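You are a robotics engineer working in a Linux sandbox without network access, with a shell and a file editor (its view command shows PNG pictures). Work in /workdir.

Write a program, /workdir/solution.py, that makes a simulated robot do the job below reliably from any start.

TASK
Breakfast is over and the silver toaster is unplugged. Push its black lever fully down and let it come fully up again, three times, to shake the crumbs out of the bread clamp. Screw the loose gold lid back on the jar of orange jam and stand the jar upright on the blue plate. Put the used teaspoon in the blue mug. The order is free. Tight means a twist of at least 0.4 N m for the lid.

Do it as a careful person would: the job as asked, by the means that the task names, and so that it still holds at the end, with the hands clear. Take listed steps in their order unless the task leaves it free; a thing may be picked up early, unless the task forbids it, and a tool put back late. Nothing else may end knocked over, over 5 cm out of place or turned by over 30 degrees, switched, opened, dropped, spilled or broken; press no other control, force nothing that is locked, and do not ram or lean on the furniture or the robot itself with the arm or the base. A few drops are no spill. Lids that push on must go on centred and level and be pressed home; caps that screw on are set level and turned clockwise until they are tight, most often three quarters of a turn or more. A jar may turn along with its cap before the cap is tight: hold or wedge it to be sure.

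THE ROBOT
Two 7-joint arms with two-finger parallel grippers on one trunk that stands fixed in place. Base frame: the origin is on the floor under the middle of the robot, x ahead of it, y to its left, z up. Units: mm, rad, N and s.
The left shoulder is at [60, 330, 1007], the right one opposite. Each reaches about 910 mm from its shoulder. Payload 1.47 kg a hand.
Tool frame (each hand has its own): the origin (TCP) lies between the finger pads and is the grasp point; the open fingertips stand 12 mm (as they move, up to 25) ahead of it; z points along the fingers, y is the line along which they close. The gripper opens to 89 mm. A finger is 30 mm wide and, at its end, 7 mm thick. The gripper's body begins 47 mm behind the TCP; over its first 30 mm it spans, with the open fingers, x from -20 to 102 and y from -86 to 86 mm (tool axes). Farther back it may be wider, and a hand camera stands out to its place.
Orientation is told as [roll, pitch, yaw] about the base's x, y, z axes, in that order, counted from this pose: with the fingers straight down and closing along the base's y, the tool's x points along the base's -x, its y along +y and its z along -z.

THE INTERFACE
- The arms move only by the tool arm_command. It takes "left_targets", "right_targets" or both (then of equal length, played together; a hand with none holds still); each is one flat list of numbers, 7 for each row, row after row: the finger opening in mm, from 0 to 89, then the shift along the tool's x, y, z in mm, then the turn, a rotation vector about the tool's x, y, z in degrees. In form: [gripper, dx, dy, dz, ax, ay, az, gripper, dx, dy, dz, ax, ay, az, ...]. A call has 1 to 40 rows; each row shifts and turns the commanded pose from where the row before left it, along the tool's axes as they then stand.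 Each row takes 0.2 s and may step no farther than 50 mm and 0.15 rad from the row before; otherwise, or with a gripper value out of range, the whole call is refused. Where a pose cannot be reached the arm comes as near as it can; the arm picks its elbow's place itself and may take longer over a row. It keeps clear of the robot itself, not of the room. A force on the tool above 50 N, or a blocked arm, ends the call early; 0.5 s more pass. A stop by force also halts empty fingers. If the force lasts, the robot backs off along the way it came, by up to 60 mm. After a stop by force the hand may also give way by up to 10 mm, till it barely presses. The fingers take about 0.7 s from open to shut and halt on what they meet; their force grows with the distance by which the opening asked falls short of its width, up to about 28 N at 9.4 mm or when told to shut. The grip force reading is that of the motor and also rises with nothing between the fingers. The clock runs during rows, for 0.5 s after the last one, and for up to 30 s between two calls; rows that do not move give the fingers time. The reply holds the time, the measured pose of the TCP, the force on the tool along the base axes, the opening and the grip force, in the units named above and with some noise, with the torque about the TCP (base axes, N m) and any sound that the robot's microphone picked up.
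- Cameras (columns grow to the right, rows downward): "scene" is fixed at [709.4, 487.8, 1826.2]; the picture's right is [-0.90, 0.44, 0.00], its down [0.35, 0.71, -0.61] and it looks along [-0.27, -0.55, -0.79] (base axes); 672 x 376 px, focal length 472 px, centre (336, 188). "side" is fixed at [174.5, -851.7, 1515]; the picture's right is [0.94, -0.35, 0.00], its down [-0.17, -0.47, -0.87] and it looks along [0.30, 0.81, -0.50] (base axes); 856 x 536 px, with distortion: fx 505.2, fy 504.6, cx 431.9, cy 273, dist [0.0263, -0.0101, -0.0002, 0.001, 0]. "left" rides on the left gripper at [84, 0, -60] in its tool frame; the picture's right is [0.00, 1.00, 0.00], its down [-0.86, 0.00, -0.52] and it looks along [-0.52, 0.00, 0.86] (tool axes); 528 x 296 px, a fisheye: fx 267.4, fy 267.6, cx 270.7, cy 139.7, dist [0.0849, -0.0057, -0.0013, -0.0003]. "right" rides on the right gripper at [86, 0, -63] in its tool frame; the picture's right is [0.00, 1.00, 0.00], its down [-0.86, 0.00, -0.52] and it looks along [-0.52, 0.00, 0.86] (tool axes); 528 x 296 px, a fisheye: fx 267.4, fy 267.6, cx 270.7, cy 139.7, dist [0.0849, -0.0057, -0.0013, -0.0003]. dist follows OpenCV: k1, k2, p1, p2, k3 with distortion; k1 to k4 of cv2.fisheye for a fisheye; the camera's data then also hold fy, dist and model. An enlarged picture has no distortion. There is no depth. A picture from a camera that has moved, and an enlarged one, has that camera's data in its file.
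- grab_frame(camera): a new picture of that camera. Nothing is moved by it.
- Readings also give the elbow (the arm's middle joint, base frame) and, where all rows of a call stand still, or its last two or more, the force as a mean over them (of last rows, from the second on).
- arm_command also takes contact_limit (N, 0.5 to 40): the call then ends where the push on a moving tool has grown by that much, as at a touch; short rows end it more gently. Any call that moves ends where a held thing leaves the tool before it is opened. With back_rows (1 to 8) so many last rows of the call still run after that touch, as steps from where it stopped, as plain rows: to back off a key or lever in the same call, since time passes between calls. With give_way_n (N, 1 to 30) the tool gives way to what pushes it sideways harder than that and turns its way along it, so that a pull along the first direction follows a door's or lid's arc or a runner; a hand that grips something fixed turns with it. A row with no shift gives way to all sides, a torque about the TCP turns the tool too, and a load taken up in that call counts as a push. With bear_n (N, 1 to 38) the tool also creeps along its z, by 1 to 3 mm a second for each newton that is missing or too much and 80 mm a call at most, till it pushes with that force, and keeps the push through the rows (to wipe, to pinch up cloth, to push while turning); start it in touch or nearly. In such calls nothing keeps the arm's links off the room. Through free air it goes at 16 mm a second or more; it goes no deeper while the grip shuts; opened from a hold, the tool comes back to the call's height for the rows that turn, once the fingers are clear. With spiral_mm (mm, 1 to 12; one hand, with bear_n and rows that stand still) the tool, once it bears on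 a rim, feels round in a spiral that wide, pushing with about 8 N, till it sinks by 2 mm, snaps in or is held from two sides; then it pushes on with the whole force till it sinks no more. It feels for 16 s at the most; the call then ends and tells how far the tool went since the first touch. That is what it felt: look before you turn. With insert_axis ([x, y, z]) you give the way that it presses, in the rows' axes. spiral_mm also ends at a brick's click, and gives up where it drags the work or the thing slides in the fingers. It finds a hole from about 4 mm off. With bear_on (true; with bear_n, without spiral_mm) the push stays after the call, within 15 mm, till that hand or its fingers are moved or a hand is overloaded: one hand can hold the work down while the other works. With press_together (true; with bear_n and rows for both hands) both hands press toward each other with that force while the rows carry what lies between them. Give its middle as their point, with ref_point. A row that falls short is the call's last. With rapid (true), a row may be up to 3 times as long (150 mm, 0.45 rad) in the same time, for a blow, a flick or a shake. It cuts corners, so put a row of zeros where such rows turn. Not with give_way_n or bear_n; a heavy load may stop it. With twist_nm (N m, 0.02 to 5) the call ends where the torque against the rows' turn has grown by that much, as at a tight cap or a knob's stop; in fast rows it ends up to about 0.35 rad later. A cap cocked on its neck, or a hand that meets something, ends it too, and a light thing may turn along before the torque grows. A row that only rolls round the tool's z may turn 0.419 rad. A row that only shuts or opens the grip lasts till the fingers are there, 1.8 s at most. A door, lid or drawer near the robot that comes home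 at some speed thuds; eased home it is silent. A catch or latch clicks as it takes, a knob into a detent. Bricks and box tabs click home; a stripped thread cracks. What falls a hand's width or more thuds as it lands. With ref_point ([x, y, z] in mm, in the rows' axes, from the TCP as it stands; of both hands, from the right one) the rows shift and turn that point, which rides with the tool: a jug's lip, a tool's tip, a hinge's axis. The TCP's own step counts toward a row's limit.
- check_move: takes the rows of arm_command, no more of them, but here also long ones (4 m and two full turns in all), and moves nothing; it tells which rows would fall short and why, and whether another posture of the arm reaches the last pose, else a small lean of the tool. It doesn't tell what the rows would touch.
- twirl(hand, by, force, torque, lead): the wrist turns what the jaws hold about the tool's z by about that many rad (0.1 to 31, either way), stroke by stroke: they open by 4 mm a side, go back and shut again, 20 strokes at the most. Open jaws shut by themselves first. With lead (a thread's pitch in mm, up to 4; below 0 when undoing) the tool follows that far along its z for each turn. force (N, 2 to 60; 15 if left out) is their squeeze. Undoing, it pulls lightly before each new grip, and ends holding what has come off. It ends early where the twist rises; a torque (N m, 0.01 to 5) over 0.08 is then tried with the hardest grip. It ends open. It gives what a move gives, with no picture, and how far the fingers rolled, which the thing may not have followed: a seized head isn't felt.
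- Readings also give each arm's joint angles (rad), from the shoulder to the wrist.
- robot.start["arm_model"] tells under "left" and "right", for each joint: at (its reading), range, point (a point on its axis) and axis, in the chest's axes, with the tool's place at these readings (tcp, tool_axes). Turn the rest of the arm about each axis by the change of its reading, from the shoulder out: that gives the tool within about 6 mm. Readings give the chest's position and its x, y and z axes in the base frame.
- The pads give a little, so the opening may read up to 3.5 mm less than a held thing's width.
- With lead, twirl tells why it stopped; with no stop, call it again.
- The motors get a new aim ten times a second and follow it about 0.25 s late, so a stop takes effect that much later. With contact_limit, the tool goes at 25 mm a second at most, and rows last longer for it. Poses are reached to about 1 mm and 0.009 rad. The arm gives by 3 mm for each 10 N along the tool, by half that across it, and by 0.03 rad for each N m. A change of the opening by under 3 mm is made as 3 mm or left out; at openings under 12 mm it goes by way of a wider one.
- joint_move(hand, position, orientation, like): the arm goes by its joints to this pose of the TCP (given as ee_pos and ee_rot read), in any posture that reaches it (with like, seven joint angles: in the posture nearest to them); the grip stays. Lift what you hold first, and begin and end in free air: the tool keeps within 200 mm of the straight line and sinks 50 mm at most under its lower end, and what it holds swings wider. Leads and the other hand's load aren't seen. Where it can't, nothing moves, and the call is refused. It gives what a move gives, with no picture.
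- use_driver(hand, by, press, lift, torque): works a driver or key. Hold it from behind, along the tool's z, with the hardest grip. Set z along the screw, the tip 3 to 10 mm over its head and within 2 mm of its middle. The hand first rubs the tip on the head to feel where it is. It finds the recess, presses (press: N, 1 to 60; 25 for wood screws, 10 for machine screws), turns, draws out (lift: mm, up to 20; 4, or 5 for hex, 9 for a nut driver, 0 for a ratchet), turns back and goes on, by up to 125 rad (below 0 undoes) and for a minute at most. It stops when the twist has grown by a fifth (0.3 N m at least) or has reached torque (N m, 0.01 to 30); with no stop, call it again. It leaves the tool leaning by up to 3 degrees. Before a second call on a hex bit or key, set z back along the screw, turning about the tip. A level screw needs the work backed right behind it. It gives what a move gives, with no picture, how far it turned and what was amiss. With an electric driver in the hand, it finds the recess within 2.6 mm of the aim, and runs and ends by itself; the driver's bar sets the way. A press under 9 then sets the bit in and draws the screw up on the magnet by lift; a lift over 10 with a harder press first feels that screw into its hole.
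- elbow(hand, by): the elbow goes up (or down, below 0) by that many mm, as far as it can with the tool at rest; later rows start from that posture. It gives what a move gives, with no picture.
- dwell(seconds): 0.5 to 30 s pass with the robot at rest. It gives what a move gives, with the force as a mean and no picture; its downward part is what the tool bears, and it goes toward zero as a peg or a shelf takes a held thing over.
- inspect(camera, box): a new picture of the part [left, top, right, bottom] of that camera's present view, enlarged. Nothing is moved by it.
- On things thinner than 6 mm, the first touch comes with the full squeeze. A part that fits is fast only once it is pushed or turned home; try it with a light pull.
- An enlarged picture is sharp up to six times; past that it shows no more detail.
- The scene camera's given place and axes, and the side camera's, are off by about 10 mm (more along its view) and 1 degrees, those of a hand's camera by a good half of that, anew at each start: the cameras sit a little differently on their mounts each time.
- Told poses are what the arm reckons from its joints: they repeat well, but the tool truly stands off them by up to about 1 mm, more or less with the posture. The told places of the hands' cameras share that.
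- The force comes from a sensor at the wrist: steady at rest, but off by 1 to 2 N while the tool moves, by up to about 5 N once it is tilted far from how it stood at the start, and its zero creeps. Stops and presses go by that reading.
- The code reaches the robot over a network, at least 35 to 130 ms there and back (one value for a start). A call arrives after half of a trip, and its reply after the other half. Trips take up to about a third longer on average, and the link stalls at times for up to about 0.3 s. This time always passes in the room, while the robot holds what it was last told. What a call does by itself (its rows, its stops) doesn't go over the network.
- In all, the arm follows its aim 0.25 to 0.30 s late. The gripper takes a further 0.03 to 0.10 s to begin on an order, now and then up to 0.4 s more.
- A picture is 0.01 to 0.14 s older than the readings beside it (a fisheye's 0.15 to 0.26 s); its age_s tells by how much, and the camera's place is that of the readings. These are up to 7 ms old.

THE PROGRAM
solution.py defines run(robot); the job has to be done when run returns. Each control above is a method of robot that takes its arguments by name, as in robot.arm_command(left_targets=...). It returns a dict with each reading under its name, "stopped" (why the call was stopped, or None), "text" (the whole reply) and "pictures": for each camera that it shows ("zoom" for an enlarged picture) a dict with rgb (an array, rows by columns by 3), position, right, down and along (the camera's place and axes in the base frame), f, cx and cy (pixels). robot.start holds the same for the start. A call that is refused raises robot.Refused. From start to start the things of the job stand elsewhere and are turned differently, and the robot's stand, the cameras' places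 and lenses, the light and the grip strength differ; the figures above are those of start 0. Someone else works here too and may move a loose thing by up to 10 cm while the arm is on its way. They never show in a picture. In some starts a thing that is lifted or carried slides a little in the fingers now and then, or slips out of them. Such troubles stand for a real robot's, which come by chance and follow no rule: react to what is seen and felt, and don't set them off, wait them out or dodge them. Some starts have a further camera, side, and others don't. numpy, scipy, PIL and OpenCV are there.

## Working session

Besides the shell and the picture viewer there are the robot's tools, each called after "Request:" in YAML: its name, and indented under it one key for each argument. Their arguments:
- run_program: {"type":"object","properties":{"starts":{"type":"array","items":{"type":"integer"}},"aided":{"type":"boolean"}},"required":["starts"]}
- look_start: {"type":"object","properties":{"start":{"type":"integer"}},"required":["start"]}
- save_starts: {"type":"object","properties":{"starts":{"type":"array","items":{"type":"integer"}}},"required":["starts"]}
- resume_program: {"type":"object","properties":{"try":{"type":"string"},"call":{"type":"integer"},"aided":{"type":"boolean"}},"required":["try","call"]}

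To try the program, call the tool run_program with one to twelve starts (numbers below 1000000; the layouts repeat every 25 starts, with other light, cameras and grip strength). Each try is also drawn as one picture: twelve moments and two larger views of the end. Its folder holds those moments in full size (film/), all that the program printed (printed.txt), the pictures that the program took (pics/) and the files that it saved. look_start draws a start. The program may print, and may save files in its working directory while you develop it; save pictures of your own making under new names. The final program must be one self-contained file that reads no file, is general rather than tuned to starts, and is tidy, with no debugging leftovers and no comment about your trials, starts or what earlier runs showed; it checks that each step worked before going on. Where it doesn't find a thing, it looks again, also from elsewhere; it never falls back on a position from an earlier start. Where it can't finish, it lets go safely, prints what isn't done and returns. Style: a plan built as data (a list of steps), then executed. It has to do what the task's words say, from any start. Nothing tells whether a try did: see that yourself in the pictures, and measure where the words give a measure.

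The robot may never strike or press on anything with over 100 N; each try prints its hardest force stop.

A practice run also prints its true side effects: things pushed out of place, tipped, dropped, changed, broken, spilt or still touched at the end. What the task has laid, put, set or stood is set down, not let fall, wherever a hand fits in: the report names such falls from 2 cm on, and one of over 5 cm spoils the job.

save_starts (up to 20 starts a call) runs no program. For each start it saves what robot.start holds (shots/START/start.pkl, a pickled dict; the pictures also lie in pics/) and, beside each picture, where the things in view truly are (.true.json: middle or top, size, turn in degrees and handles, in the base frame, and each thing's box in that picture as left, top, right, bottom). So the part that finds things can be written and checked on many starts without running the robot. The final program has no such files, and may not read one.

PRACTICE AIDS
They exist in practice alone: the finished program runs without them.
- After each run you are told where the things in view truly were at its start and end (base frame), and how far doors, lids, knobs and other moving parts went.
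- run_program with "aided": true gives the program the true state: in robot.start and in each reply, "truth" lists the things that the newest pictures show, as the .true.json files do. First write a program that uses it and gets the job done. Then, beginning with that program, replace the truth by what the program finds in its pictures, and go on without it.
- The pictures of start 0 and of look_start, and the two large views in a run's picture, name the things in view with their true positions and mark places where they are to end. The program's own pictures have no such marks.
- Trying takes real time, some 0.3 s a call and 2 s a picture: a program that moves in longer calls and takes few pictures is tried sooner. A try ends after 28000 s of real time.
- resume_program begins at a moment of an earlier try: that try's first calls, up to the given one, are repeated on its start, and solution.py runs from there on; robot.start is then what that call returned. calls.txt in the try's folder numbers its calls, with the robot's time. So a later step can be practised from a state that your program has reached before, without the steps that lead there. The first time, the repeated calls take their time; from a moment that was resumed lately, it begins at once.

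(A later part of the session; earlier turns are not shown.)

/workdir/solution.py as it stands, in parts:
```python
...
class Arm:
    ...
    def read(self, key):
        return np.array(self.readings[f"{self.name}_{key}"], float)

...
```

Request:
run_program:
  starts: [1057,1059,1061,1062,1064,1066,1067,1069,1070,1072,1074,1076]

```text
start 1057: the program ran to its end; ended at 634 s after 348 calls; force stops 0; side effects: none; picture: runs/057_start1057/film.png
truly, at the start (base frame, mm): toaster lever middle [881.0, 70.0, 1041.0], slid to -0.0 (shut 0.0, open 76.0); apricot jam jar middle [631.0, -138.0, 966.0], turned 99.0 degrees; side plate top [466.0, 256.0, 921.0], turned 18.0 degrees; teaspoon middle [446.0, -305.0, 922.0], turned 123.0 degrees; mug blue top [579.0, -367.0, 922.0], turned 13.0 degrees; third tripod leg middle [405.0, 585.0, 958.0], turned to 2.7 degrees (shut 0.0, open 52.0); second tripod leg middle [408.0, 572.0, 928.0], turned to 2.2 degrees (shut 0.0, open 52.0); first tripod leg middle [404.0, 615.0, 930.0], turned to 7.7 degrees (shut 0.0, open 52.0); lid middle [500.0, 20.0, 922.0], turned -90.0 degrees; mug middle [596.0, -363.0, 962.0], turned 13.0 degrees; phone tripod middle [591.0, 610.0, 948.0], turned 97.0 degrees; side plate middle [466.0, 256.0, 925.0], turned 18.0 degrees
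truly, at the end (base frame, mm): toaster lever middle [881.0, 70.0, 1041.0], slid to -0.0 (shut 0.0, open 76.0); apricot jam jar middle [466.0, 256.0, 973.0], turned 135.0 degrees; side plate top [466.0, 256.0, 921.0], turned 18.0 degrees; teaspoon middle [591.0, -379.0, 983.0], turned 131.0 degrees; mug blue top [579.0, -367.0, 922.0], turned 13.0 degrees; lid middle [466.0, 256.0, 1021.0], turned 48.0 degrees; third tripod leg middle [405.0, 585.0, 958.0], turned to 2.7 degrees (shut 0.0, open 52.0); second tripod leg middle [408.0, 572.0, 928.0], turned to 2.2 degrees (shut 0.0, open 52.0); first tripod leg middle [404.0, 615.0, 930.0], turned to 7.7 degrees (shut 0.0, open 52.0); side plate middle [466.0, 256.0, 925.0], turned 18.0 degrees; mug middle [596.0, -363.0, 962.0], turned 13.0 degrees
truly, parts that move: toaster lever slides from 0 (shut) to 76 (open) mm: -0 at the start, -0 to 76 on the way, -0 at the end; third tripod leg turns from 0 (shut) to 52 (open) degrees: 2.7 at the start, 2.7 to 2.7 on the way, 2.7 at the end; second tripod leg turns from 0 (shut) to 52 (open) degrees: 2.2 at the start, 2.2 to 2.2 on the way, 2.2 at the end; first tripod leg turns from 0 (shut) to 52 (open) degrees: 7.7 at the start, 7.7 to 7.7 on the way, 7.7 at the end; kettle lid turns from 0 (shut) to 82 (open) degrees: -0 at the start, -0 to -0 on the way, -0 at the end; kettle switch turns from 0 (shut) to 14 (open) degrees: 0 at the start, 0 to 0 on the way, 0 at the end; toaster browning dial turns from 0 (shut) to 250 (open) degrees: 100 at the start, 100 to 100 on the way, 100 at the end; toaster cancel button slides from 0 (shut) to 2 (open) mm: -0 at the start, -0 to -0 on the way, -0 at the end
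The job is done.

start 1059: the program ran to its end; ended at 1017 s after 549 calls; force stops 0; side effects: none; picture: runs/057_start1059/film.png
truly, at the start (base frame, mm): toaster lever middle [831.0, 120.0, 1041.0], slid to -0.0 (shut 0.0, open 76.0); apricot jam jar middle [734.0, -139.0, 966.0], turned 176.0 degrees; side plate top [421.0, 356.0, 921.0], turned -162.0 degrees; teaspoon middle [386.0, -181.0, 922.0], turned -68.0 degrees; mug blue top [572.0, -248.0, 922.0], turned 28.0 degrees; third tripod leg middle [355.0, 635.0, 958.0], turned to 2.7 degrees (shut 0.0, open 52.0); second tripod leg middle [358.0, 622.0, 928.0], turned to 2.2 degrees (shut 0.0, open 52.0); first tripod leg middle [354.0, 665.0, 930.0], turned to 7.7 degrees (shut 0.0, open 52.0); side plate middle [421.0, 356.0, 925.0], turned -162.0 degrees; mug middle [588.0, -240.0, 962.0], turned 28.0 degrees; phone tripod middle [541.0, 660.0, 948.0], turned 97.0 degrees; tripod extension middle [590.0, 665.0, 951.0], slid to 0.0 (shut 0.0, open 150.0)
truly, at the end (base frame, mm): toaster lever middle [831.0, 120.0, 1041.0], slid to -0.0 (shut 0.0, open 76.0); apricot jam jar middle [423.0, 357.0, 973.0], turned -122.0 degrees; side plate top [421.0, 356.0, 921.0], turned -162.0 degrees; teaspoon middle [579.0, -233.0, 983.0], turned -146.0 degrees; mug blue top [572.0, -248.0, 922.0], turned 28.0 degrees; lid middle [423.0, 357.0, 1021.0], turned 55.0 degrees; side plate middle [421.0, 356.0, 925.0], turned -162.0 degrees; third tripod leg middle [355.0, 635.0, 958.0], turned to 2.7 degrees (shut 0.0, open 52.0); second tripod leg middle [358.0, 622.0, 928.0], turned to 2.2 degrees (shut 0.0, open 52.0); first tripod leg middle [354.0, 665.0, 930.0], turned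 to 7.7 degrees (shut 0.0, open 52.0)
truly, parts that move: toaster lever slides from 0 (shut) to 76 (open) mm: -0 at the start, -0 to 76 on the way, -0 at the end; third tripod leg turns from 0 (shut) to 52 (open) degrees: 2.7 at the start, 2.7 to 2.7 on the way, 2.7 at the end; second tripod leg turns from 0 (shut) to 52 (open) degrees: 2.2 at the start, 2.2 to 2.2 on the way, 2.2 at the end; first tripod leg turns from 0 (shut) to 52 (open) degrees: 7.7 at the start, 7.7 to 7.7 on the way, 7.7 at the end; tripod extension slides from 0 (shut) to 150 (open) mm: 0 at the start, 0 to 0 on the way, 0 at the end; kettle switch turns from 0 (shut) to 14 (open) degrees: 0 at the start, 0 to 0 on the way, 0 at the end; kettle lid turns from 0 (shut) to 82 (open) degrees: -0 at the start, -0 to -0 on the way, -0 at the end; toaster browning dial turns from 0 (shut) to 250 (open) degrees: 100 at the start, 100 to 100 on the way, 100 at the end
Setback: the jar slipped out of the fingers
Setback: the spoon is not seen where it was
Setback: the right arm was stopped: stopped in row 2 (right hand): the held thing left the tool; the commanded pose is now the measured one
Setback: the right arm was stopped: stopped in row 7 (right hand): the held thing left the tool; the commanded pose is now the measured one
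The job is done.

start 1061: the program ran to its end; ended at 621 s after 344 calls; force stops 0; side effects: none; picture: runs/057_start1061/film.png
truly, at the start (base frame, mm): toaster lever middle [831.0, 120.0, 1041.0], slid to -0.0 (shut 0.0, open 76.0); apricot jam jar middle [572.0, 82.0, 966.0], turned 135.0 degrees; side plate top [439.0, 290.0, 921.0], turned 105.0 degrees; teaspoon middle [614.0, -160.0, 922.0], turned -62.0 degrees; mug blue top [756.0, -186.0, 922.0], turned 173.0 degrees; side plate middle [439.0, 290.0, 925.0], turned 105.0 degrees; lid middle [450.0, 70.0, 922.0], turned -90.0 degrees
truly, at the end (base frame, mm): toaster lever middle [831.0, 120.0, 1041.0], slid to -0.0 (shut 0.0, open 76.0); apricot jam jar middle [440.0, 288.0, 973.0], turned 154.0 degrees; side plate top [439.0, 290.0, 921.0], turned 105.0 degrees; teaspoon middle [765.0, -168.0, 985.0], turned -124.0 degrees; mug blue top [756.0, -186.0, 922.0], turned 173.0 degrees; lid middle [440.0, 288.0, 1021.0], turned 179.0 degrees; third tripod leg middle [355.0, 635.0, 958.0], turned to 2.7 degrees (shut 0.0, open 52.0); second tripod leg middle [358.0, 622.0, 928.0], turned to 2.2 degrees (shut 0.0, open 52.0); side plate middle [439.0, 290.0, 925.0], turned 105.0 degrees; first tripod leg middle [354.0, 665.0, 930.0], turned to 7.7 degrees (shut 0.0, open 52.0)
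truly, parts that move: toaster lever slides from 0 (shut) to 76 (open) mm: -0 at the start, -0 to 76 on the way, -0 at the end; third tripod leg turns from 0 (shut) to 52 (open) degrees: 2.7 at the start, 2.7 to 2.7 on the way, 2.7 at the end; second tripod leg turns from 0 (shut) to 52 (open) degrees: 2.2 at the start, 2.2 to 2.2 on the way, 2.2 at the end; first tripod leg turns from 0 (shut) to 52 (open) degrees: 7.7 at the start, 7.7 to 7.7 on the way, 7.7 at the end; kettle switch turns from 0 (shut) to 14 (open) degrees: 0 at the start, 0 to 0 on the way, 0 at the end; kettle lid turns from 0 (shut) to 82 (open) degrees: -0 at the start, -0 to -0 on the way, -0 at the end; toaster browning dial turns from 0 (shut) to 250 (open) degrees: 100 at the start, 100 to 100 on the way, 100 at the end; toaster cancel button slides from 0 (shut) to 2 (open) mm: -0 at the start, -0 to -0 on the way, -0 at the end
The job is done.

start 1062: the program ran to its end; ended at 935 s after 524 calls; force stops 0; side effects: none; picture: runs/057_start1062/film.png
truly, at the start (base frame, mm): toaster lever middle [881.0, 170.0, 1041.0], slid to -0.0 (shut 0.0, open 76.0); apricot jam jar middle [666.0, -28.0, 966.0], turned 106.0 degrees; side plate top [470.0, 343.0, 921.0], turned 78.0 degrees; teaspoon middle [453.0, -191.0, 922.0], turned 142.0 degrees; mug blue top [531.0, -317.0, 922.0], turned -102.0 degrees; lid middle [500.0, 120.0, 922.0], turned -90.0 degrees; mug middle [527.0, -335.0, 962.0], turned -102.0 degrees; side plate middle [470.0, 343.0, 925.0], turned 78.0 degrees
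truly, at the end (base frame, mm): toaster lever middle [881.0, 170.0, 1041.0], slid to -0.0 (shut 0.0, open 76.0); apricot jam jar middle [471.0, 344.0, 973.0], turned 137.0 degrees; side plate top [470.0, 343.0, 921.0], turned 78.0 degrees; teaspoon middle [538.0, -330.0, 982.0], turned 120.0 degrees; mug blue top [531.0, -317.0, 922.0], turned -102.0 degrees; lid middle [471.0, 344.0, 1021.0], turned 71.0 degrees; side plate middle [470.0, 343.0, 925.0], turned 78.0 degrees; mug middle [527.0, -335.0, 962.0], turned -102.0 degrees; third tripod leg middle [405.0, 685.0, 958.0], turned to 2.7 degrees (shut 0.0, open 52.0); second tripod leg middle [408.0, 672.0, 928.0], turned to 2.2 degrees (shut 0.0, open 52.0)
truly, parts that move: toaster lever slides from 0 (shut) to 76 (open) mm: -0 at the start, -0 to 76 on the way, -0 at the end; third tripod leg turns from 0 (shut) to 52 (open) degrees: 2.7 at the start, 2.7 to 2.7 on the way, 2.7 at the end; second tripod leg turns from 0 (shut) to 52 (open) degrees: 2.2 at the start, 2.2 to 2.2 on the way, 2.2 at the end; kettle switch turns from 0 (shut) to 14 (open) degrees: 0 at the start, 0 to 0 on the way, 0 at the end; kettle lid turns from 0 (shut) to 82 (open) degrees: -0 at the start, -0 to -0 on the way, -0 at the end; toaster browning dial turns from 0 (shut) to 250 (open) degrees: 100 at the start, 100 to 100 on the way, 100 at the end; toaster cancel button slides from 0 (shut) to 2 (open) mm: -0 at the start, -0 to -0 on the way, -0 at the end; kitchen scale tare button slides from 0 (shut) to 2 (open) mm: -0 at the start, -0 to -0 on the way, -0 at the end
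Setback: the fingers missed the spoon
Setback: the right arm was stopped: stopped in row 1 (right hand): the held thing left the tool; the commanded pose is now the measured one
The job is done.

start 1064: the program ran to its end; ended at 966 s after 525 calls; force stops 0; side effects: none; picture: runs/057_start1064/film.png
truly, at the start (base frame, mm): toaster lever middle [831.0, 70.0, 1041.0], slid to -0.0 (shut 0.0, open 76.0); apricot jam jar middle [699.0, -231.0, 966.0], turned -87.0 degrees; side plate top [439.0, 380.0, 921.0], turned 79.0 degrees; teaspoon middle [508.0, -203.0, 922.0], turned -2.0 degrees; mug blue top [490.0, -461.0, 922.0], turned -62.0 degrees; third tripod leg middle [355.0, 585.0, 958.0], turned to 2.7 degrees (shut 0.0, open 52.0); second tripod leg middle [358.0, 572.0, 928.0], turned to 2.2 degrees (shut 0.0, open 52.0); first tripod leg middle [354.0, 615.0, 930.0], turned to 7.7 degrees (shut 0.0, open 52.0); phone tripod middle [541.0, 610.0, 948.0], turned 97.0 degrees; tripod extension middle [590.0, 615.0, 951.0], slid to 0.0 (shut 0.0, open 150.0); side plate middle [439.0, 380.0, 925.0], turned 79.0 degrees; phone clamp jaw middle [714.0, 630.0, 991.0], slid to -0.0 (shut 0.0, open 28.0); tripod thumb screw middle [678.0, 654.0, 956.0], turned to 0.0 degrees (shut 0.0, open 120.0); tripod head middle [703.0, 628.0, 947.0], turned to 85.0 degrees (shut 0.0, open 85.0); mobile phone middle [680.0, 430.0, 919.0], turned -84.0 degrees
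truly, at the end (base frame, mm): toaster lever middle [831.0, 70.0, 1041.0], slid to -0.0 (shut 0.0, open 76.0); apricot jam jar middle [437.0, 380.0, 973.0], turned -13.0 degrees; side plate top [439.0, 380.0, 921.0], turned 79.0 degrees; teaspoon middle [497.0, -475.0, 982.0], turned 120.0 degrees; mug blue top [490.0, -461.0, 922.0], turned -62.0 degrees; lid middle [437.0, 380.0, 1021.0], turned -2.0 degrees; third tripod leg middle [355.0, 585.0, 958.0], turned to 2.7 degrees (shut 0.0, open 52.0); mug middle [498.0, -477.0, 962.0], turned -62.0 degrees; second tripod leg middle [358.0, 572.0, 928.0], turned to 2.2 degrees (shut 0.0, open 52.0); side plate middle [439.0, 380.0, 925.0], turned 79.0 degrees; first tripod leg middle [354.0, 615.0, 930.0], turned to 7.7 degrees (shut 0.0, open 52.0); phone tripod middle [541.0, 610.0, 948.0], turned 97.0 degrees
truly, parts that move: toaster lever slides from 0 (shut) to 76 (open) mm: -0 at the start, -0 to 76 on the way, -0 at the end; third tripod leg turns from 0 (shut) to 52 (open) degrees: 2.7 at the start, 2.7 to 2.7 on the way, 2.7 at the end; second tripod leg turns from 0 (shut) to 52 (open) degrees: 2.2 at the start, 2.2 to 2.2 on the way, 2.2 at the end; first tripod leg turns from 0 (shut) to 52 (open) degrees: 7.7 at the start, 7.7 to 7.7 on the way, 7.7 at the end; tripod extension slides from 0 (shut) to 150 (open) mm: 0 at the start, 0 to 0 on the way, 0 at the end; phone clamp jaw slides from 0 (shut) to 28 (open) mm: -0 at the start, -0 to -0 on the way, -0 at the end; tripod thumb screw turns from 0 (shut) to 120 (open) degrees: 0 at the start, 0 to 0 on the way, 0 at the end; tripod head turns from 0 (shut) to 85 (open) degrees: 85 at the start, 85 to 85 on the way, 85 at the end
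Setback: the jar slipped out of the fingers
Setback: the spoon is not seen where it was
The job is done.

start 1066: the program ran to its end; ended at 910 s after 504 calls; force stops 0; side effects: none; picture: runs/057_start1066/film.png
truly, at the start (base frame, mm): toaster lever middle [881.0, 170.0, 1041.0], slid to -0.0 (shut 0.0, open 76.0); apricot jam jar middle [701.0, -34.0, 966.0], turned -140.0 degrees; side plate top [483.0, 303.0, 921.0], turned -89.0 degrees; teaspoon middle [439.0, -205.0, 922.0], turned 58.0 degrees; mug blue top [557.0, -353.0, 922.0], turned 72.0 degrees; lid middle [500.0, 120.0, 922.0], turned -90.0 degrees; side plate middle [483.0, 303.0, 925.0], turned -89.0 degrees
truly, at the end (base frame, mm): toaster lever middle [881.0, 170.0, 1041.0], slid to -0.0 (shut 0.0, open 76.0); apricot jam jar middle [484.0, 303.0, 973.0], turned -102.0 degrees; side plate top [483.0, 303.0, 921.0], turned -89.0 degrees; teaspoon middle [567.0, -366.0, 983.0], turned 132.0 degrees; mug blue top [557.0, -353.0, 922.0], turned 72.0 degrees; lid middle [484.0, 303.0, 1021.0], turned 41.0 degrees; mug middle [562.0, -336.0, 962.0], turned 72.0 degrees; side plate middle [483.0, 303.0, 925.0], turned -89.0 degrees; third tripod leg middle [405.0, 685.0, 958.0], turned to 2.7 degrees (shut 0.0, open 52.0); second tripod leg middle [408.0, 672.0, 928.0], turned to 2.2 degrees (shut 0.0, open 52.0)
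truly, parts that move: toaster lever slides from 0 (shut) to 76 (open) mm: -0 at the start, -0 to 76 on the way, -0 at the end; third tripod leg turns from 0 (shut) to 52 (open) degrees: 2.7 at the start, 2.7 to 2.7 on the way, 2.7 at the end; second tripod leg turns from 0 (shut) to 52 (open) degrees: 2.2 at the start, 2.2 to 2.2 on the way, 2.2 at the end; kettle switch turns from 0 (shut) to 14 (open) degrees: 0 at the start, 0 to 0 on the way, 0 at the end; kettle lid turns from 0 (shut) to 82 (open) degrees: -0 at the start, -0 to -0 on the way, -0 at the end; toaster browning dial turns from 0 (shut) to 250 (open) degrees: 100 at the start, 100 to 100 on the way, 100 at the end; toaster cancel button slides from 0 (shut) to 2 (open) mm: -0 at the start, -0 to -0 on the way, -0 at the end; kitchen scale tare button slides from 0 (shut) to 2 (open) mm: -0 at the start, -0 to -0 on the way, -0 at the end
Setback: the jar slipped out of the fingers
Setback: the spoon is not seen where it was
Setback: the right arm was stopped: stopped in row 6 (right hand): the held thing left the tool; the commanded pose is now the measured one
The job is done.

start 1067: the program ran to its end; ended at 833 s after 479 calls; force stops 0; side effects: none; picture: runs/057_start1067/film.png
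truly, at the start (base frame, mm): toaster lever middle [881.0, 70.0, 1041.0], slid to -0.0 (shut 0.0, open 76.0); apricot jam jar middle [660.0, -30.0, 966.0], turned -123.0 degrees; side plate top [480.0, 222.0, 921.0], turned 28.0 degrees; teaspoon middle [512.0, -392.0, 922.0], turned -120.0 degrees; mug blue top [440.0, -239.0, 922.0], turned 26.0 degrees; lid middle [500.0, 20.0, 922.0], turned -90.0 degrees; side plate middle [480.0, 222.0, 925.0], turned 28.0 degrees; mug middle [456.0, -231.0, 962.0], turned 26.0 degrees
truly, at the end (base frame, mm): toaster lever middle [881.0, 70.0, 1041.0], slid to -0.0 (shut 0.0, open 76.0); apricot jam jar middle [483.0, 222.0, 973.0], turned -116.0 degrees; side plate top [480.0, 222.0, 921.0], turned 28.0 degrees; teaspoon middle [443.0, -220.0, 984.0], turned -103.0 degrees; mug blue top [440.0, -239.0, 922.0], turned 26.0 degrees; third tripod leg middle [405.0, 585.0, 958.0], turned to 2.7 degrees (shut 0.0, open 52.0); lid middle [483.0, 222.0, 1021.0], turned -11.0 degrees; second tripod leg middle [408.0, 572.0, 928.0], turned to 2.2 degrees (shut 0.0, open 52.0); mug middle [456.0, -231.0, 962.0], turned 26.0 degrees; first tripod leg middle [404.0, 615.0, 930.0], turned to 7.7 degrees (shut 0.0, open 52.0)
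truly, parts that move: toaster lever slides from 0 (shut) to 76 (open) mm: -0 at the start, -0 to 76 on the way, -0 at the end; third tripod leg turns from 0 (shut) to 52 (open) degrees: 2.7 at the start, 2.7 to 2.7 on the way, 2.7 at the end; second tripod leg turns from 0 (shut) to 52 (open) degrees: 2.2 at the start, 2.2 to 2.2 on the way, 2.2 at the end; first tripod leg turns from 0 (shut) to 52 (open) degrees: 7.7 at the start, 7.7 to 7.7 on the way, 7.7 at the end; kettle lid turns from 0 (shut) to 82 (open) degrees: -0 at the start, -0 to -0 on the way, -0 at the end; kettle switch turns from 0 (shut) to 14 (open) degrees: 0 at the start, 0 to 0 on the way, 0 at the end; toaster browning dial turns from 0 (shut) to 250 (open) degrees: 100 at the start, 100 to 100 on the way, 100 at the end; toaster cancel button slides from 0 (shut) to 2 (open) mm: -0 at the start, -0 to -0 on the way, -0 at the end
Setback: the left arm was stopped: stopped in row 5 (left hand): the held thing left the tool; the commanded pose is now the measured one
The job is done.

start 1069: the program ran to its end; ended at 828 s after 444 calls; force stops 0; side effects: none; picture: runs/057_start1069/film.png
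truly, at the start (base frame, mm): toaster lever middle [881.0, 70.0, 1041.0], slid to -0.0 (shut 0.0, open 76.0); apricot jam jar middle [786.0, -187.0, 966.0], turned -62.0 degrees; side plate top [468.0, 228.0, 921.0], turned 176.0 degrees; teaspoon middle [516.0, -101.0, 922.0], turned -97.0 degrees; mug blue top [555.0, -370.0, 922.0], turned 179.0 degrees; lid middle [500.0, 20.0, 922.0], turned -90.0 degrees; side plate middle [468.0, 228.0, 925.0], turned 176.0 degrees; mug middle [537.0, -370.0, 962.0], turned 179.0 degrees
truly, at the end (base frame, mm): toaster lever middle [881.0, 70.0, 1041.0], slid to -0.0 (shut 0.0, open 76.0); apricot jam jar middle [471.0, 228.0, 973.0], turned -16.0 degrees; side plate top [468.0, 228.0, 921.0], turned 176.0 degrees; teaspoon middle [563.0, -381.0, 982.0], turned 128.0 degrees; mug blue top [555.0, -370.0, 922.0], turned 179.0 degrees; lid middle [471.0, 228.0, 1021.0], turned 55.0 degrees; third tripod leg middle [405.0, 585.0, 958.0], turned to 2.7 degrees (shut 0.0, open 52.0); second tripod leg middle [408.0, 572.0, 928.0], turned to 2.2 degrees (shut 0.0, open 52.0); first tripod leg middle [404.0, 615.0, 930.0], turned to 7.7 degrees (shut 0.0, open 52.0); mug middle [537.0, -370.0, 962.0], turned 179.0 degrees; side plate middle [468.0, 228.0, 925.0], turned 176.0 degrees
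truly, parts that move: toaster lever slides from 0 (shut) to 76 (open) mm: -0 at the start, -0 to 76 on the way, -0 at the end; third tripod leg turns from 0 (shut) to 52 (open) degrees: 2.7 at the start, 2.7 to 2.7 on the way, 2.7 at the end; second tripod leg turns from 0 (shut) to 52 (open) degrees: 2.2 at the start, 2.2 to 2.2 on the way, 2.2 at the end; first tripod leg turns from 0 (shut) to 52 (open) degrees: 7.7 at the start, 7.7 to 7.7 on the way, 7.7 at the end; kettle lid turns from 0 (shut) to 82 (open) degrees: -0 at the start, -0 to -0 on the way, -0 at the end; kettle switch turns from 0 (shut) to 14 (open) degrees: 0 at the start, 0 to 0 on the way, 0 at the end; toaster browning dial turns from 0 (shut) to 250 (open) degrees: 100 at the start, 100 to 100 on the way, 100 at the end; toaster cancel button slides from 0 (shut) to 2 (open) mm: -0 at the start, -0 to -0 on the way, -0 at the end
The job is done.

start 1070: the program ran to its end; ended at 860 s after 454 calls; force stops 0; side effects: none; picture: runs/057_start1070/film.png
truly, at the start (base frame, mm): toaster lever middle [881.0, 70.0, 1041.0], slid to -0.0 (shut 0.0, open 76.0); apricot jam jar middle [671.0, -54.0, 966.0], turned -109.0 degrees; side plate top [473.0, 271.0, 921.0], turned -119.0 degrees; teaspoon middle [409.0, -20.0, 922.0], turned -99.0 degrees; mug blue top [437.0, -393.0, 922.0], turned 126.0 degrees; side plate middle [473.0, 271.0, 925.0], turned -119.0 degrees; lid middle [500.0, 20.0, 922.0], turned -90.0 degrees; mug middle [426.0, -379.0, 962.0], turned 126.0 degrees
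truly, at the end (base frame, mm): toaster lever middle [881.0, 70.0, 1041.0], slid to -0.0 (shut 0.0, open 76.0); apricot jam jar middle [473.0, 270.0, 973.0], turned -86.0 degrees; side plate top [473.0, 271.0, 921.0], turned -119.0 degrees; teaspoon middle [439.0, -410.0, 983.0], turned 84.0 degrees; mug blue top [437.0, -393.0, 922.0], turned 126.0 degrees; lid middle [473.0, 270.0, 1021.0], turned -109.0 degrees; mug middle [426.0, -379.0, 962.0], turned 126.0 degrees; third tripod leg middle [405.0, 585.0, 958.0], turned to 2.7 degrees (shut 0.0, open 52.0); second tripod leg middle [408.0, 572.0, 928.0], turned to 2.2 degrees (shut 0.0, open 52.0); first tripod leg middle [404.0, 615.0, 930.0], turned to 7.7 degrees (shut 0.0, open 52.0); side plate middle [473.0, 271.0, 925.0], turned -119.0 degrees
truly, parts that move: toaster lever slides from 0 (shut) to 76 (open) mm: -0 at the start, -0 to 76 on the way, -0 at the end; third tripod leg turns from 0 (shut) to 52 (open) degrees: 2.7 at the start, 2.7 to 2.7 on the way, 2.7 at the end; second tripod leg turns from 0 (shut) to 52 (open) degrees: 2.2 at the start, 2.2 to 2.2 on the way, 2.2 at the end; first tripod leg turns from 0 (shut) to 52 (open) degrees: 7.7 at the start, 7.7 to 7.7 on the way, 7.7 at the end; kettle lid turns from 0 (shut) to 82 (open) degrees: -0 at the start, -0 to -0 on the way, -0 at the end; kettle switch turns from 0 (shut) to 14 (open) degrees: 0 at the start, 0 to 0 on the way, 0 at the end; toaster browning dial turns from 0 (shut) to 250 (open) degrees: 100 at the start, 100 to 100 on the way, 100 at the end; toaster cancel button slides from 0 (shut) to 2 (open) mm: -0 at the start, -0 to -0 on the way, -0 at the end
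Setback: the fingers missed the spoon
The job is done.

start 1072: the program ran to its end; ended at 821 s after 452 calls; force stops 0; side effects: none; picture: runs/057_start1072/film.png
truly, at the start (base frame, mm): toaster lever middle [881.0, 70.0, 1041.0], slid to -0.0 (shut 0.0, open 76.0); apricot jam jar middle [694.0, 75.0, 966.0], turned -13.0 degrees; side plate top [483.0, 218.0, 921.0], turned 72.0 degrees; teaspoon middle [514.0, -154.0, 922.0], turned 85.0 degrees; mug blue top [765.0, -291.0, 922.0], turned -178.0 degrees; side plate middle [483.0, 218.0, 925.0], turned 72.0 degrees; lid middle [500.0, 20.0, 922.0], turned -90.0 degrees
truly, at the end (base frame, mm): toaster lever middle [881.0, 70.0, 1041.0], slid to -0.0 (shut 0.0, open 76.0); apricot jam jar middle [483.0, 219.0, 973.0], turned 2.0 degrees; side plate top [483.0, 218.0, 921.0], turned 72.0 degrees; teaspoon middle [776.0, -301.0, 982.0], turned 133.0 degrees; mug blue top [765.0, -291.0, 922.0], turned -178.0 degrees; third tripod leg middle [405.0, 585.0, 958.0], turned to 2.7 degrees (shut 0.0, open 52.0); lid middle [483.0, 219.0, 1021.0], turned 33.0 degrees; second tripod leg middle [408.0, 572.0, 928.0], turned to 2.2 degrees (shut 0.0, open 52.0); first tripod leg middle [404.0, 615.0, 930.0], turned to 7.7 degrees (shut 0.0, open 52.0)
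truly, parts that move: toaster lever slides from 0 (shut) to 76 (open) mm: -0 at the start, -0 to 76 on the way, -0 at the end; third tripod leg turns from 0 (shut) to 52 (open) degrees: 2.7 at the start, 2.7 to 2.7 on the way, 2.7 at the end; second tripod leg turns from 0 (shut) to 52 (open) degrees: 2.2 at the start, 2.2 to 2.2 on the way, 2.2 at the end; first tripod leg turns from 0 (shut) to 52 (open) degrees: 7.7 at the start, 7.7 to 7.7 on the way, 7.7 at the end; kettle lid turns from 0 (shut) to 82 (open) degrees: -0 at the start, -0 to -0 on the way, -0 at the end; kettle switch turns from 0 (shut) to 14 (open) degrees: 0 at the start, 0 to 0 on the way, 0 at the end; toaster browning dial turns from 0 (shut) to 250 (open) degrees: 100 at the start, 100 to 100 on the way, 100 at the end; toaster cancel button slides from 0 (shut) to 2 (open) mm: -0 at the start, -0 to -0 on the way, -0 at the end
Setback: the right arm was stopped: stopped in row 4 (right hand): the held thing left the tool; the commanded pose is now the measured one
The job is done.

start 1074: the program ran to its end; ended at 1033 s after 574 calls; force stops 0; side effects: none; picture: runs/057_start1074/film.png
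truly, at the start (base frame, mm): toaster lever middle [831.0, 70.0, 1041.0], slid to -0.0 (shut 0.0, open 76.0); apricot jam jar middle [654.0, 35.0, 966.0], turned -106.0 degrees; side plate top [459.0, 240.0, 921.0], turned 95.0 degrees; teaspoon middle [418.0, -139.0, 922.0], turned -49.0 degrees; mug blue top [498.0, -331.0, 922.0], turned 174.0 degrees; lid middle [450.0, 20.0, 922.0], turned -90.0 degrees; side plate middle [459.0, 240.0, 925.0], turned 95.0 degrees; mug middle [480.0, -329.0, 962.0], turned 174.0 degrees
truly, at the end (base frame, mm): toaster lever middle [831.0, 70.0, 1041.0], slid to -0.0 (shut 0.0, open 76.0); apricot jam jar middle [461.0, 239.0, 973.0], turned -86.0 degrees; side plate top [459.0, 240.0, 921.0], turned 95.0 degrees; teaspoon middle [512.0, -317.0, 985.0], turned -136.0 degrees; mug blue top [498.0, -331.0, 922.0], turned 174.0 degrees; lid middle [461.0, 239.0, 1021.0], turned -42.0 degrees; third tripod leg middle [355.0, 585.0, 958.0], turned to 2.7 degrees (shut 0.0, open 52.0); second tripod leg middle [358.0, 572.0, 928.0], turned to 2.2 degrees (shut 0.0, open 52.0); mug middle [480.0, -329.0, 962.0], turned 174.0 degrees; first tripod leg middle [354.0, 615.0, 930.0], turned to 7.7 degrees (shut 0.0, open 52.0); side plate middle [459.0, 240.0, 925.0], turned 95.0 degrees; phone tripod middle [541.0, 610.0, 948.0], turned 97.0 degrees
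truly, parts that move: toaster lever slides from 0 (shut) to 76 (open) mm: -0 at the start, -0 to 76 on the way, -0 at the end; third tripod leg turns from 0 (shut) to 52 (open) degrees: 2.7 at the start, 2.7 to 2.7 on the way, 2.7 at the end; second tripod leg turns from 0 (shut) to 52 (open) degrees: 2.2 at the start, 2.2 to 2.2 on the way, 2.2 at the end; first tripod leg turns from 0 (shut) to 52 (open) degrees: 7.7 at the start, 7.7 to 7.7 on the way, 7.7 at the end; kettle switch turns from 0 (shut) to 14 (open) degrees: 0 at the start, 0 to 0 on the way, 0 at the end; toaster browning dial turns from 0 (shut) to 250 (open) degrees: 100 at the start, 100 to 100 on the way, 100 at the end; kettle lid turns from 0 (shut) to 82 (open) degrees: -0 at the start, -0 to -0 on the way, -0 at the end; toaster cancel button slides from 0 (shut) to 2 (open) mm: -0 at the start, -0 to -0 on the way, -0 at the end
Setback: the left arm was stopped: stopped in row 5 (left hand): the held thing left the tool; the commanded pose is now the measured one
Setback: the jar slipped out of the fingers
Setback: the right arm was stopped: stopped in row 2 (right hand): the held thing left the tool; the commanded pose is now the measured one
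The job is done.

start 1076: the program ran to its end; ended at 940 s after 496 calls; force stops 0; side effects: none; picture: runs/057_start1076/film.png
truly, at the start (base frame, mm): toaster lever middle [931.0, 120.0, 1041.0], slid to -0.0 (shut 0.0, open 76.0); apricot jam jar middle [691.0, 77.0, 966.0], turned -175.0 degrees; side plate top [524.0, 479.0, 921.0], turned -82.0 degrees; teaspoon middle [536.0, -97.0, 922.0], turned -64.0 degrees; mug blue top [617.0, -400.0, 922.0], turned -126.0 degrees; lid middle [550.0, 70.0, 922.0], turned -90.0 degrees
truly, at the end (base frame, mm): toaster lever middle [931.0, 120.0, 1041.0], slid to -0.0 (shut 0.0, open 76.0); apricot jam jar middle [525.0, 478.0, 973.0], turned -140.0 degrees; side plate top [524.0, 479.0, 921.0], turned -82.0 degrees; teaspoon middle [632.0, -387.0, 985.0], turned -143.0 degrees; mug blue top [617.0, -400.0, 922.0], turned -126.0 degrees; lid middle [525.0, 478.0, 1021.0], turned -156.0 degrees; third tripod leg middle [455.0, 635.0, 958.0], turned to 2.7 degrees (shut 0.0, open 52.0); side plate middle [524.0, 479.0, 925.0], turned -82.0 degrees; second tripod leg middle [458.0, 622.0, 928.0], turned to 2.2 degrees (shut 0.0, open 52.0); first tripod leg middle [454.0, 665.0, 930.0], turned to 7.7 degrees (shut 0.0, open 52.0)
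truly, parts that move: toaster lever slides from 0 (shut) to 76 (open) mm: -0 at the start, -0 to 76 on the way, -0 at the end; third tripod leg turns from 0 (shut) to 52 (open) degrees: 2.7 at the start, 2.7 to 2.7 on the way, 2.7 at the end; second tripod leg turns from 0 (shut) to 52 (open) degrees: 2.2 at the start, 2.2 to 2.2 on the way, 2.2 at the end; first tripod leg turns from 0 (shut) to 52 (open) degrees: 7.7 at the start, 7.7 to 7.7 on the way, 7.7 at the end; kettle switch turns from 0 (shut) to 14 (open) degrees: 0 at the start, 0 to 0 on the way, 0 at the end; kettle lid turns from 0 (shut) to 82 (open) degrees: -0 at the start, -0 to -0 on the way, -0 at the end; toaster browning dial turns from 0 (shut) to 250 (open) degrees: 100 at the start, 100 to 100 on the way, 100 at the end; toaster cancel button slides from 0 (shut) to 2 (open) mm: -0 at the start, -0 to -0 on the way, -0 at the end
Setback: the right arm was stopped: stopped in row 6 (right hand): the held thing left the tool; the commanded pose is now the measured one
Setback: the spoon was not found
The job is done.
```

```bash
cd /workdir && cmp solution.py dev/solution_v4.py && echo same && python -c "import ast;ast.parse(open('solution.py').read());print('ok')" && wc -l solution.py && ls runs | tail -15 && cat dev/t_end.py && grep -nE "open\(|truth|imwrite|pickle|np\.load|np\.save" solution.py
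```

```text
same
ok
1514 solution.py
056_start1052
056_start1053
056_start1054
057_start1057
057_start1059
057_start1061
057_start1062
057_start1064
057_start1066
057_start1067
057_start1069
057_start1070
057_start1072
057_start1074
057_start1076
from data import *
ims=[]
for r in sorted(glob.glob('/workdir/runs/056_*')):
    im=cv2.imread(r+'/film.png'); h,w=im.shape[:2]; im=im[int(h*.63):,:w//2]
    im=cv2.resize(im,(352,200),interpolation=cv2.INTER_AREA); cv2.putText(im,r[-4:],(3,14),0,0.5,(255,255,255),2); ims.append(im)
top=mont(ims,4); rows=[top]
for run in ('056_start1050','056_start1054'):
    F=sorted(glob.glob(f'/workdir/runs/{run}/pics/*_zoom.png'),key=lambda f:int(os.path.basename(f).split('_')[0]))
    close=[f for f in F if json.load(open(f[:-3]+'json'))['position'][2]<1190][-11:]
    row=np.hstack([cv2.resize(cv2.imread(f),(128,128),interpolation=cv2.INTER_AREA) for f in close]); cv2.putText(row,run[-4:],(3,14),0,0.5,(255,255,255),2)
    rows.append(cv2.resize(row,(top.shape[1],128)))
cv2.imwrite('m.png',np.vstack(rows))
```

```bash
cd /workdir && python - <<'E'
import cv2,glob,numpy as np
ims=[]
for r in sorted(glob.glob('runs/057_*')):
    im=cv2.imread(r+'/film.png'); h,w=im.shape[:2]; im=im[int(h*.63):,:w//2]
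    im=cv2.resize(im,(528,300),interpolation=cv2.INTER_AREA); cv2.putText(im,r[-4:],(3,16),0,0.6,(255,255,255),2); ims.append(im)
cv2.imwrite('dev/end057.png',np.vstack([np.hstack(ims[i:i+3]) for i in range(0,12,3)]))
E
for r in runs/057_*; do echo "== $r"; cat $r/printed.txt | cut -c1-200; done
```

```text
== runs/057_start1057
The job is done.
== runs/057_start1059
Setback: the jar slipped out of the fingers
Setback: the spoon is not seen where it was
Setback: the right arm was stopped: stopped in row 2 (right hand): the held thing left the tool; the commanded pose is now the measured one
Setback: the right arm was stopped: stopped in row 7 (right hand): the held thing left the tool; the commanded pose is now the measured one
The job is done.
== runs/057_start1061
The job is done.
== runs/057_start1062
Setback: the fingers missed the spoon
Setback: the right arm was stopped: stopped in row 1 (right hand): the held thing left the tool; the commanded pose is now the measured one
The job is done.
== runs/057_start1064
Setback: the jar slipped out of the fingers
Setback: the spoon is not seen where it was
The job is done.
== runs/057_start1066
Setback: the jar slipped out of the fingers
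Setback: the spoon is not seen where it was
Setback: the right arm was stopped: stopped in row 6 (right hand): the held thing left the tool; the commanded pose is now the measured one
The job is done.
== runs/057_start1067
Setback: the left arm was stopped: stopped in row 5 (left hand): the held thing left the tool; the commanded pose is now the measured one
The job is done.
== runs/057_start1069
The job is done.
== runs/057_start1070
Setback: the fingers missed the spoon
The job is done.
== runs/057_start1072
Setback: the right arm was stopped: stopped in row 4 (right hand): the held thing left the tool; the commanded pose is now the measured one
The job is done.
== runs/057_start1074
Setback: the left arm was stopped: stopped in row 5 (left hand): the held thing left the tool; the commanded pose is now the measured one
Setback: the jar slipped out of the fingers
Setback: the right arm was stopped: stopped in row 2 (right hand): the held thing left the tool; the commanded pose is now the measured one
The job is done.
== runs/057_start1076
Setback: the right arm was stopped: stopped in row 6 (right hand): the held thing left the tool; the commanded pose is now the measured one
Setback: the spoon was not found
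The job is done.
```

View /workdir/dev/end057.png

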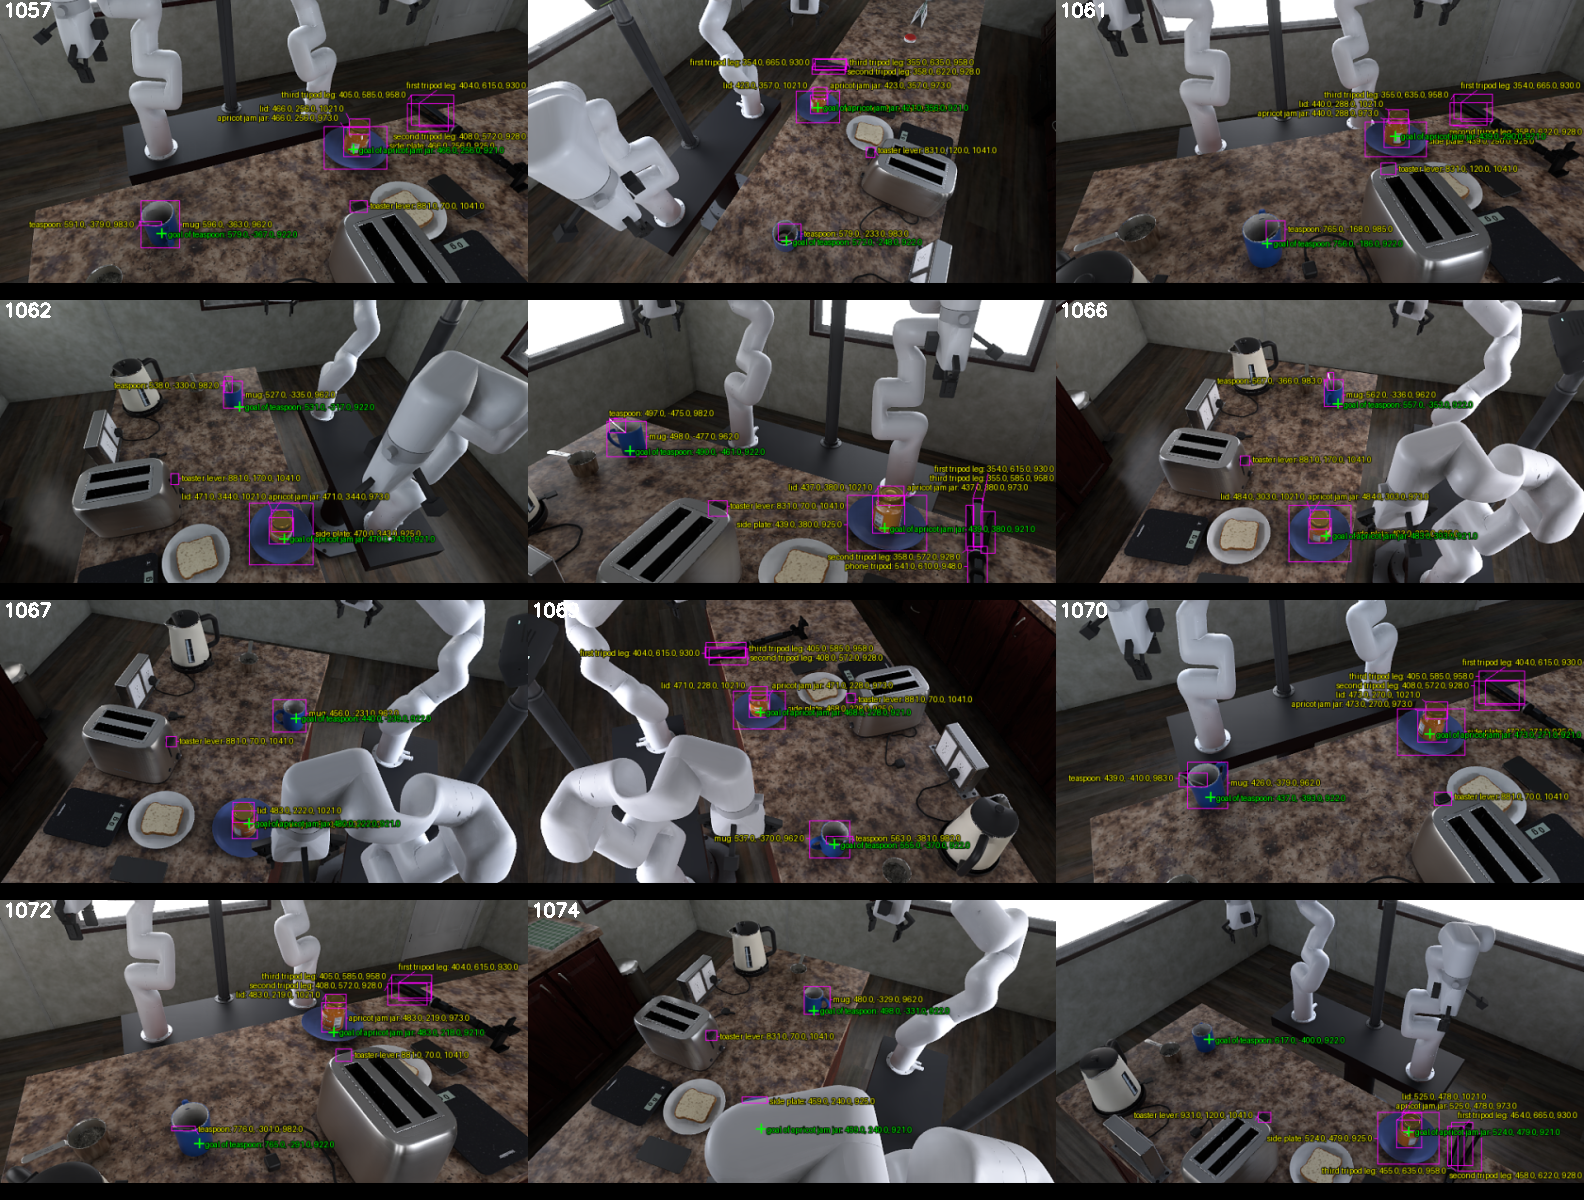

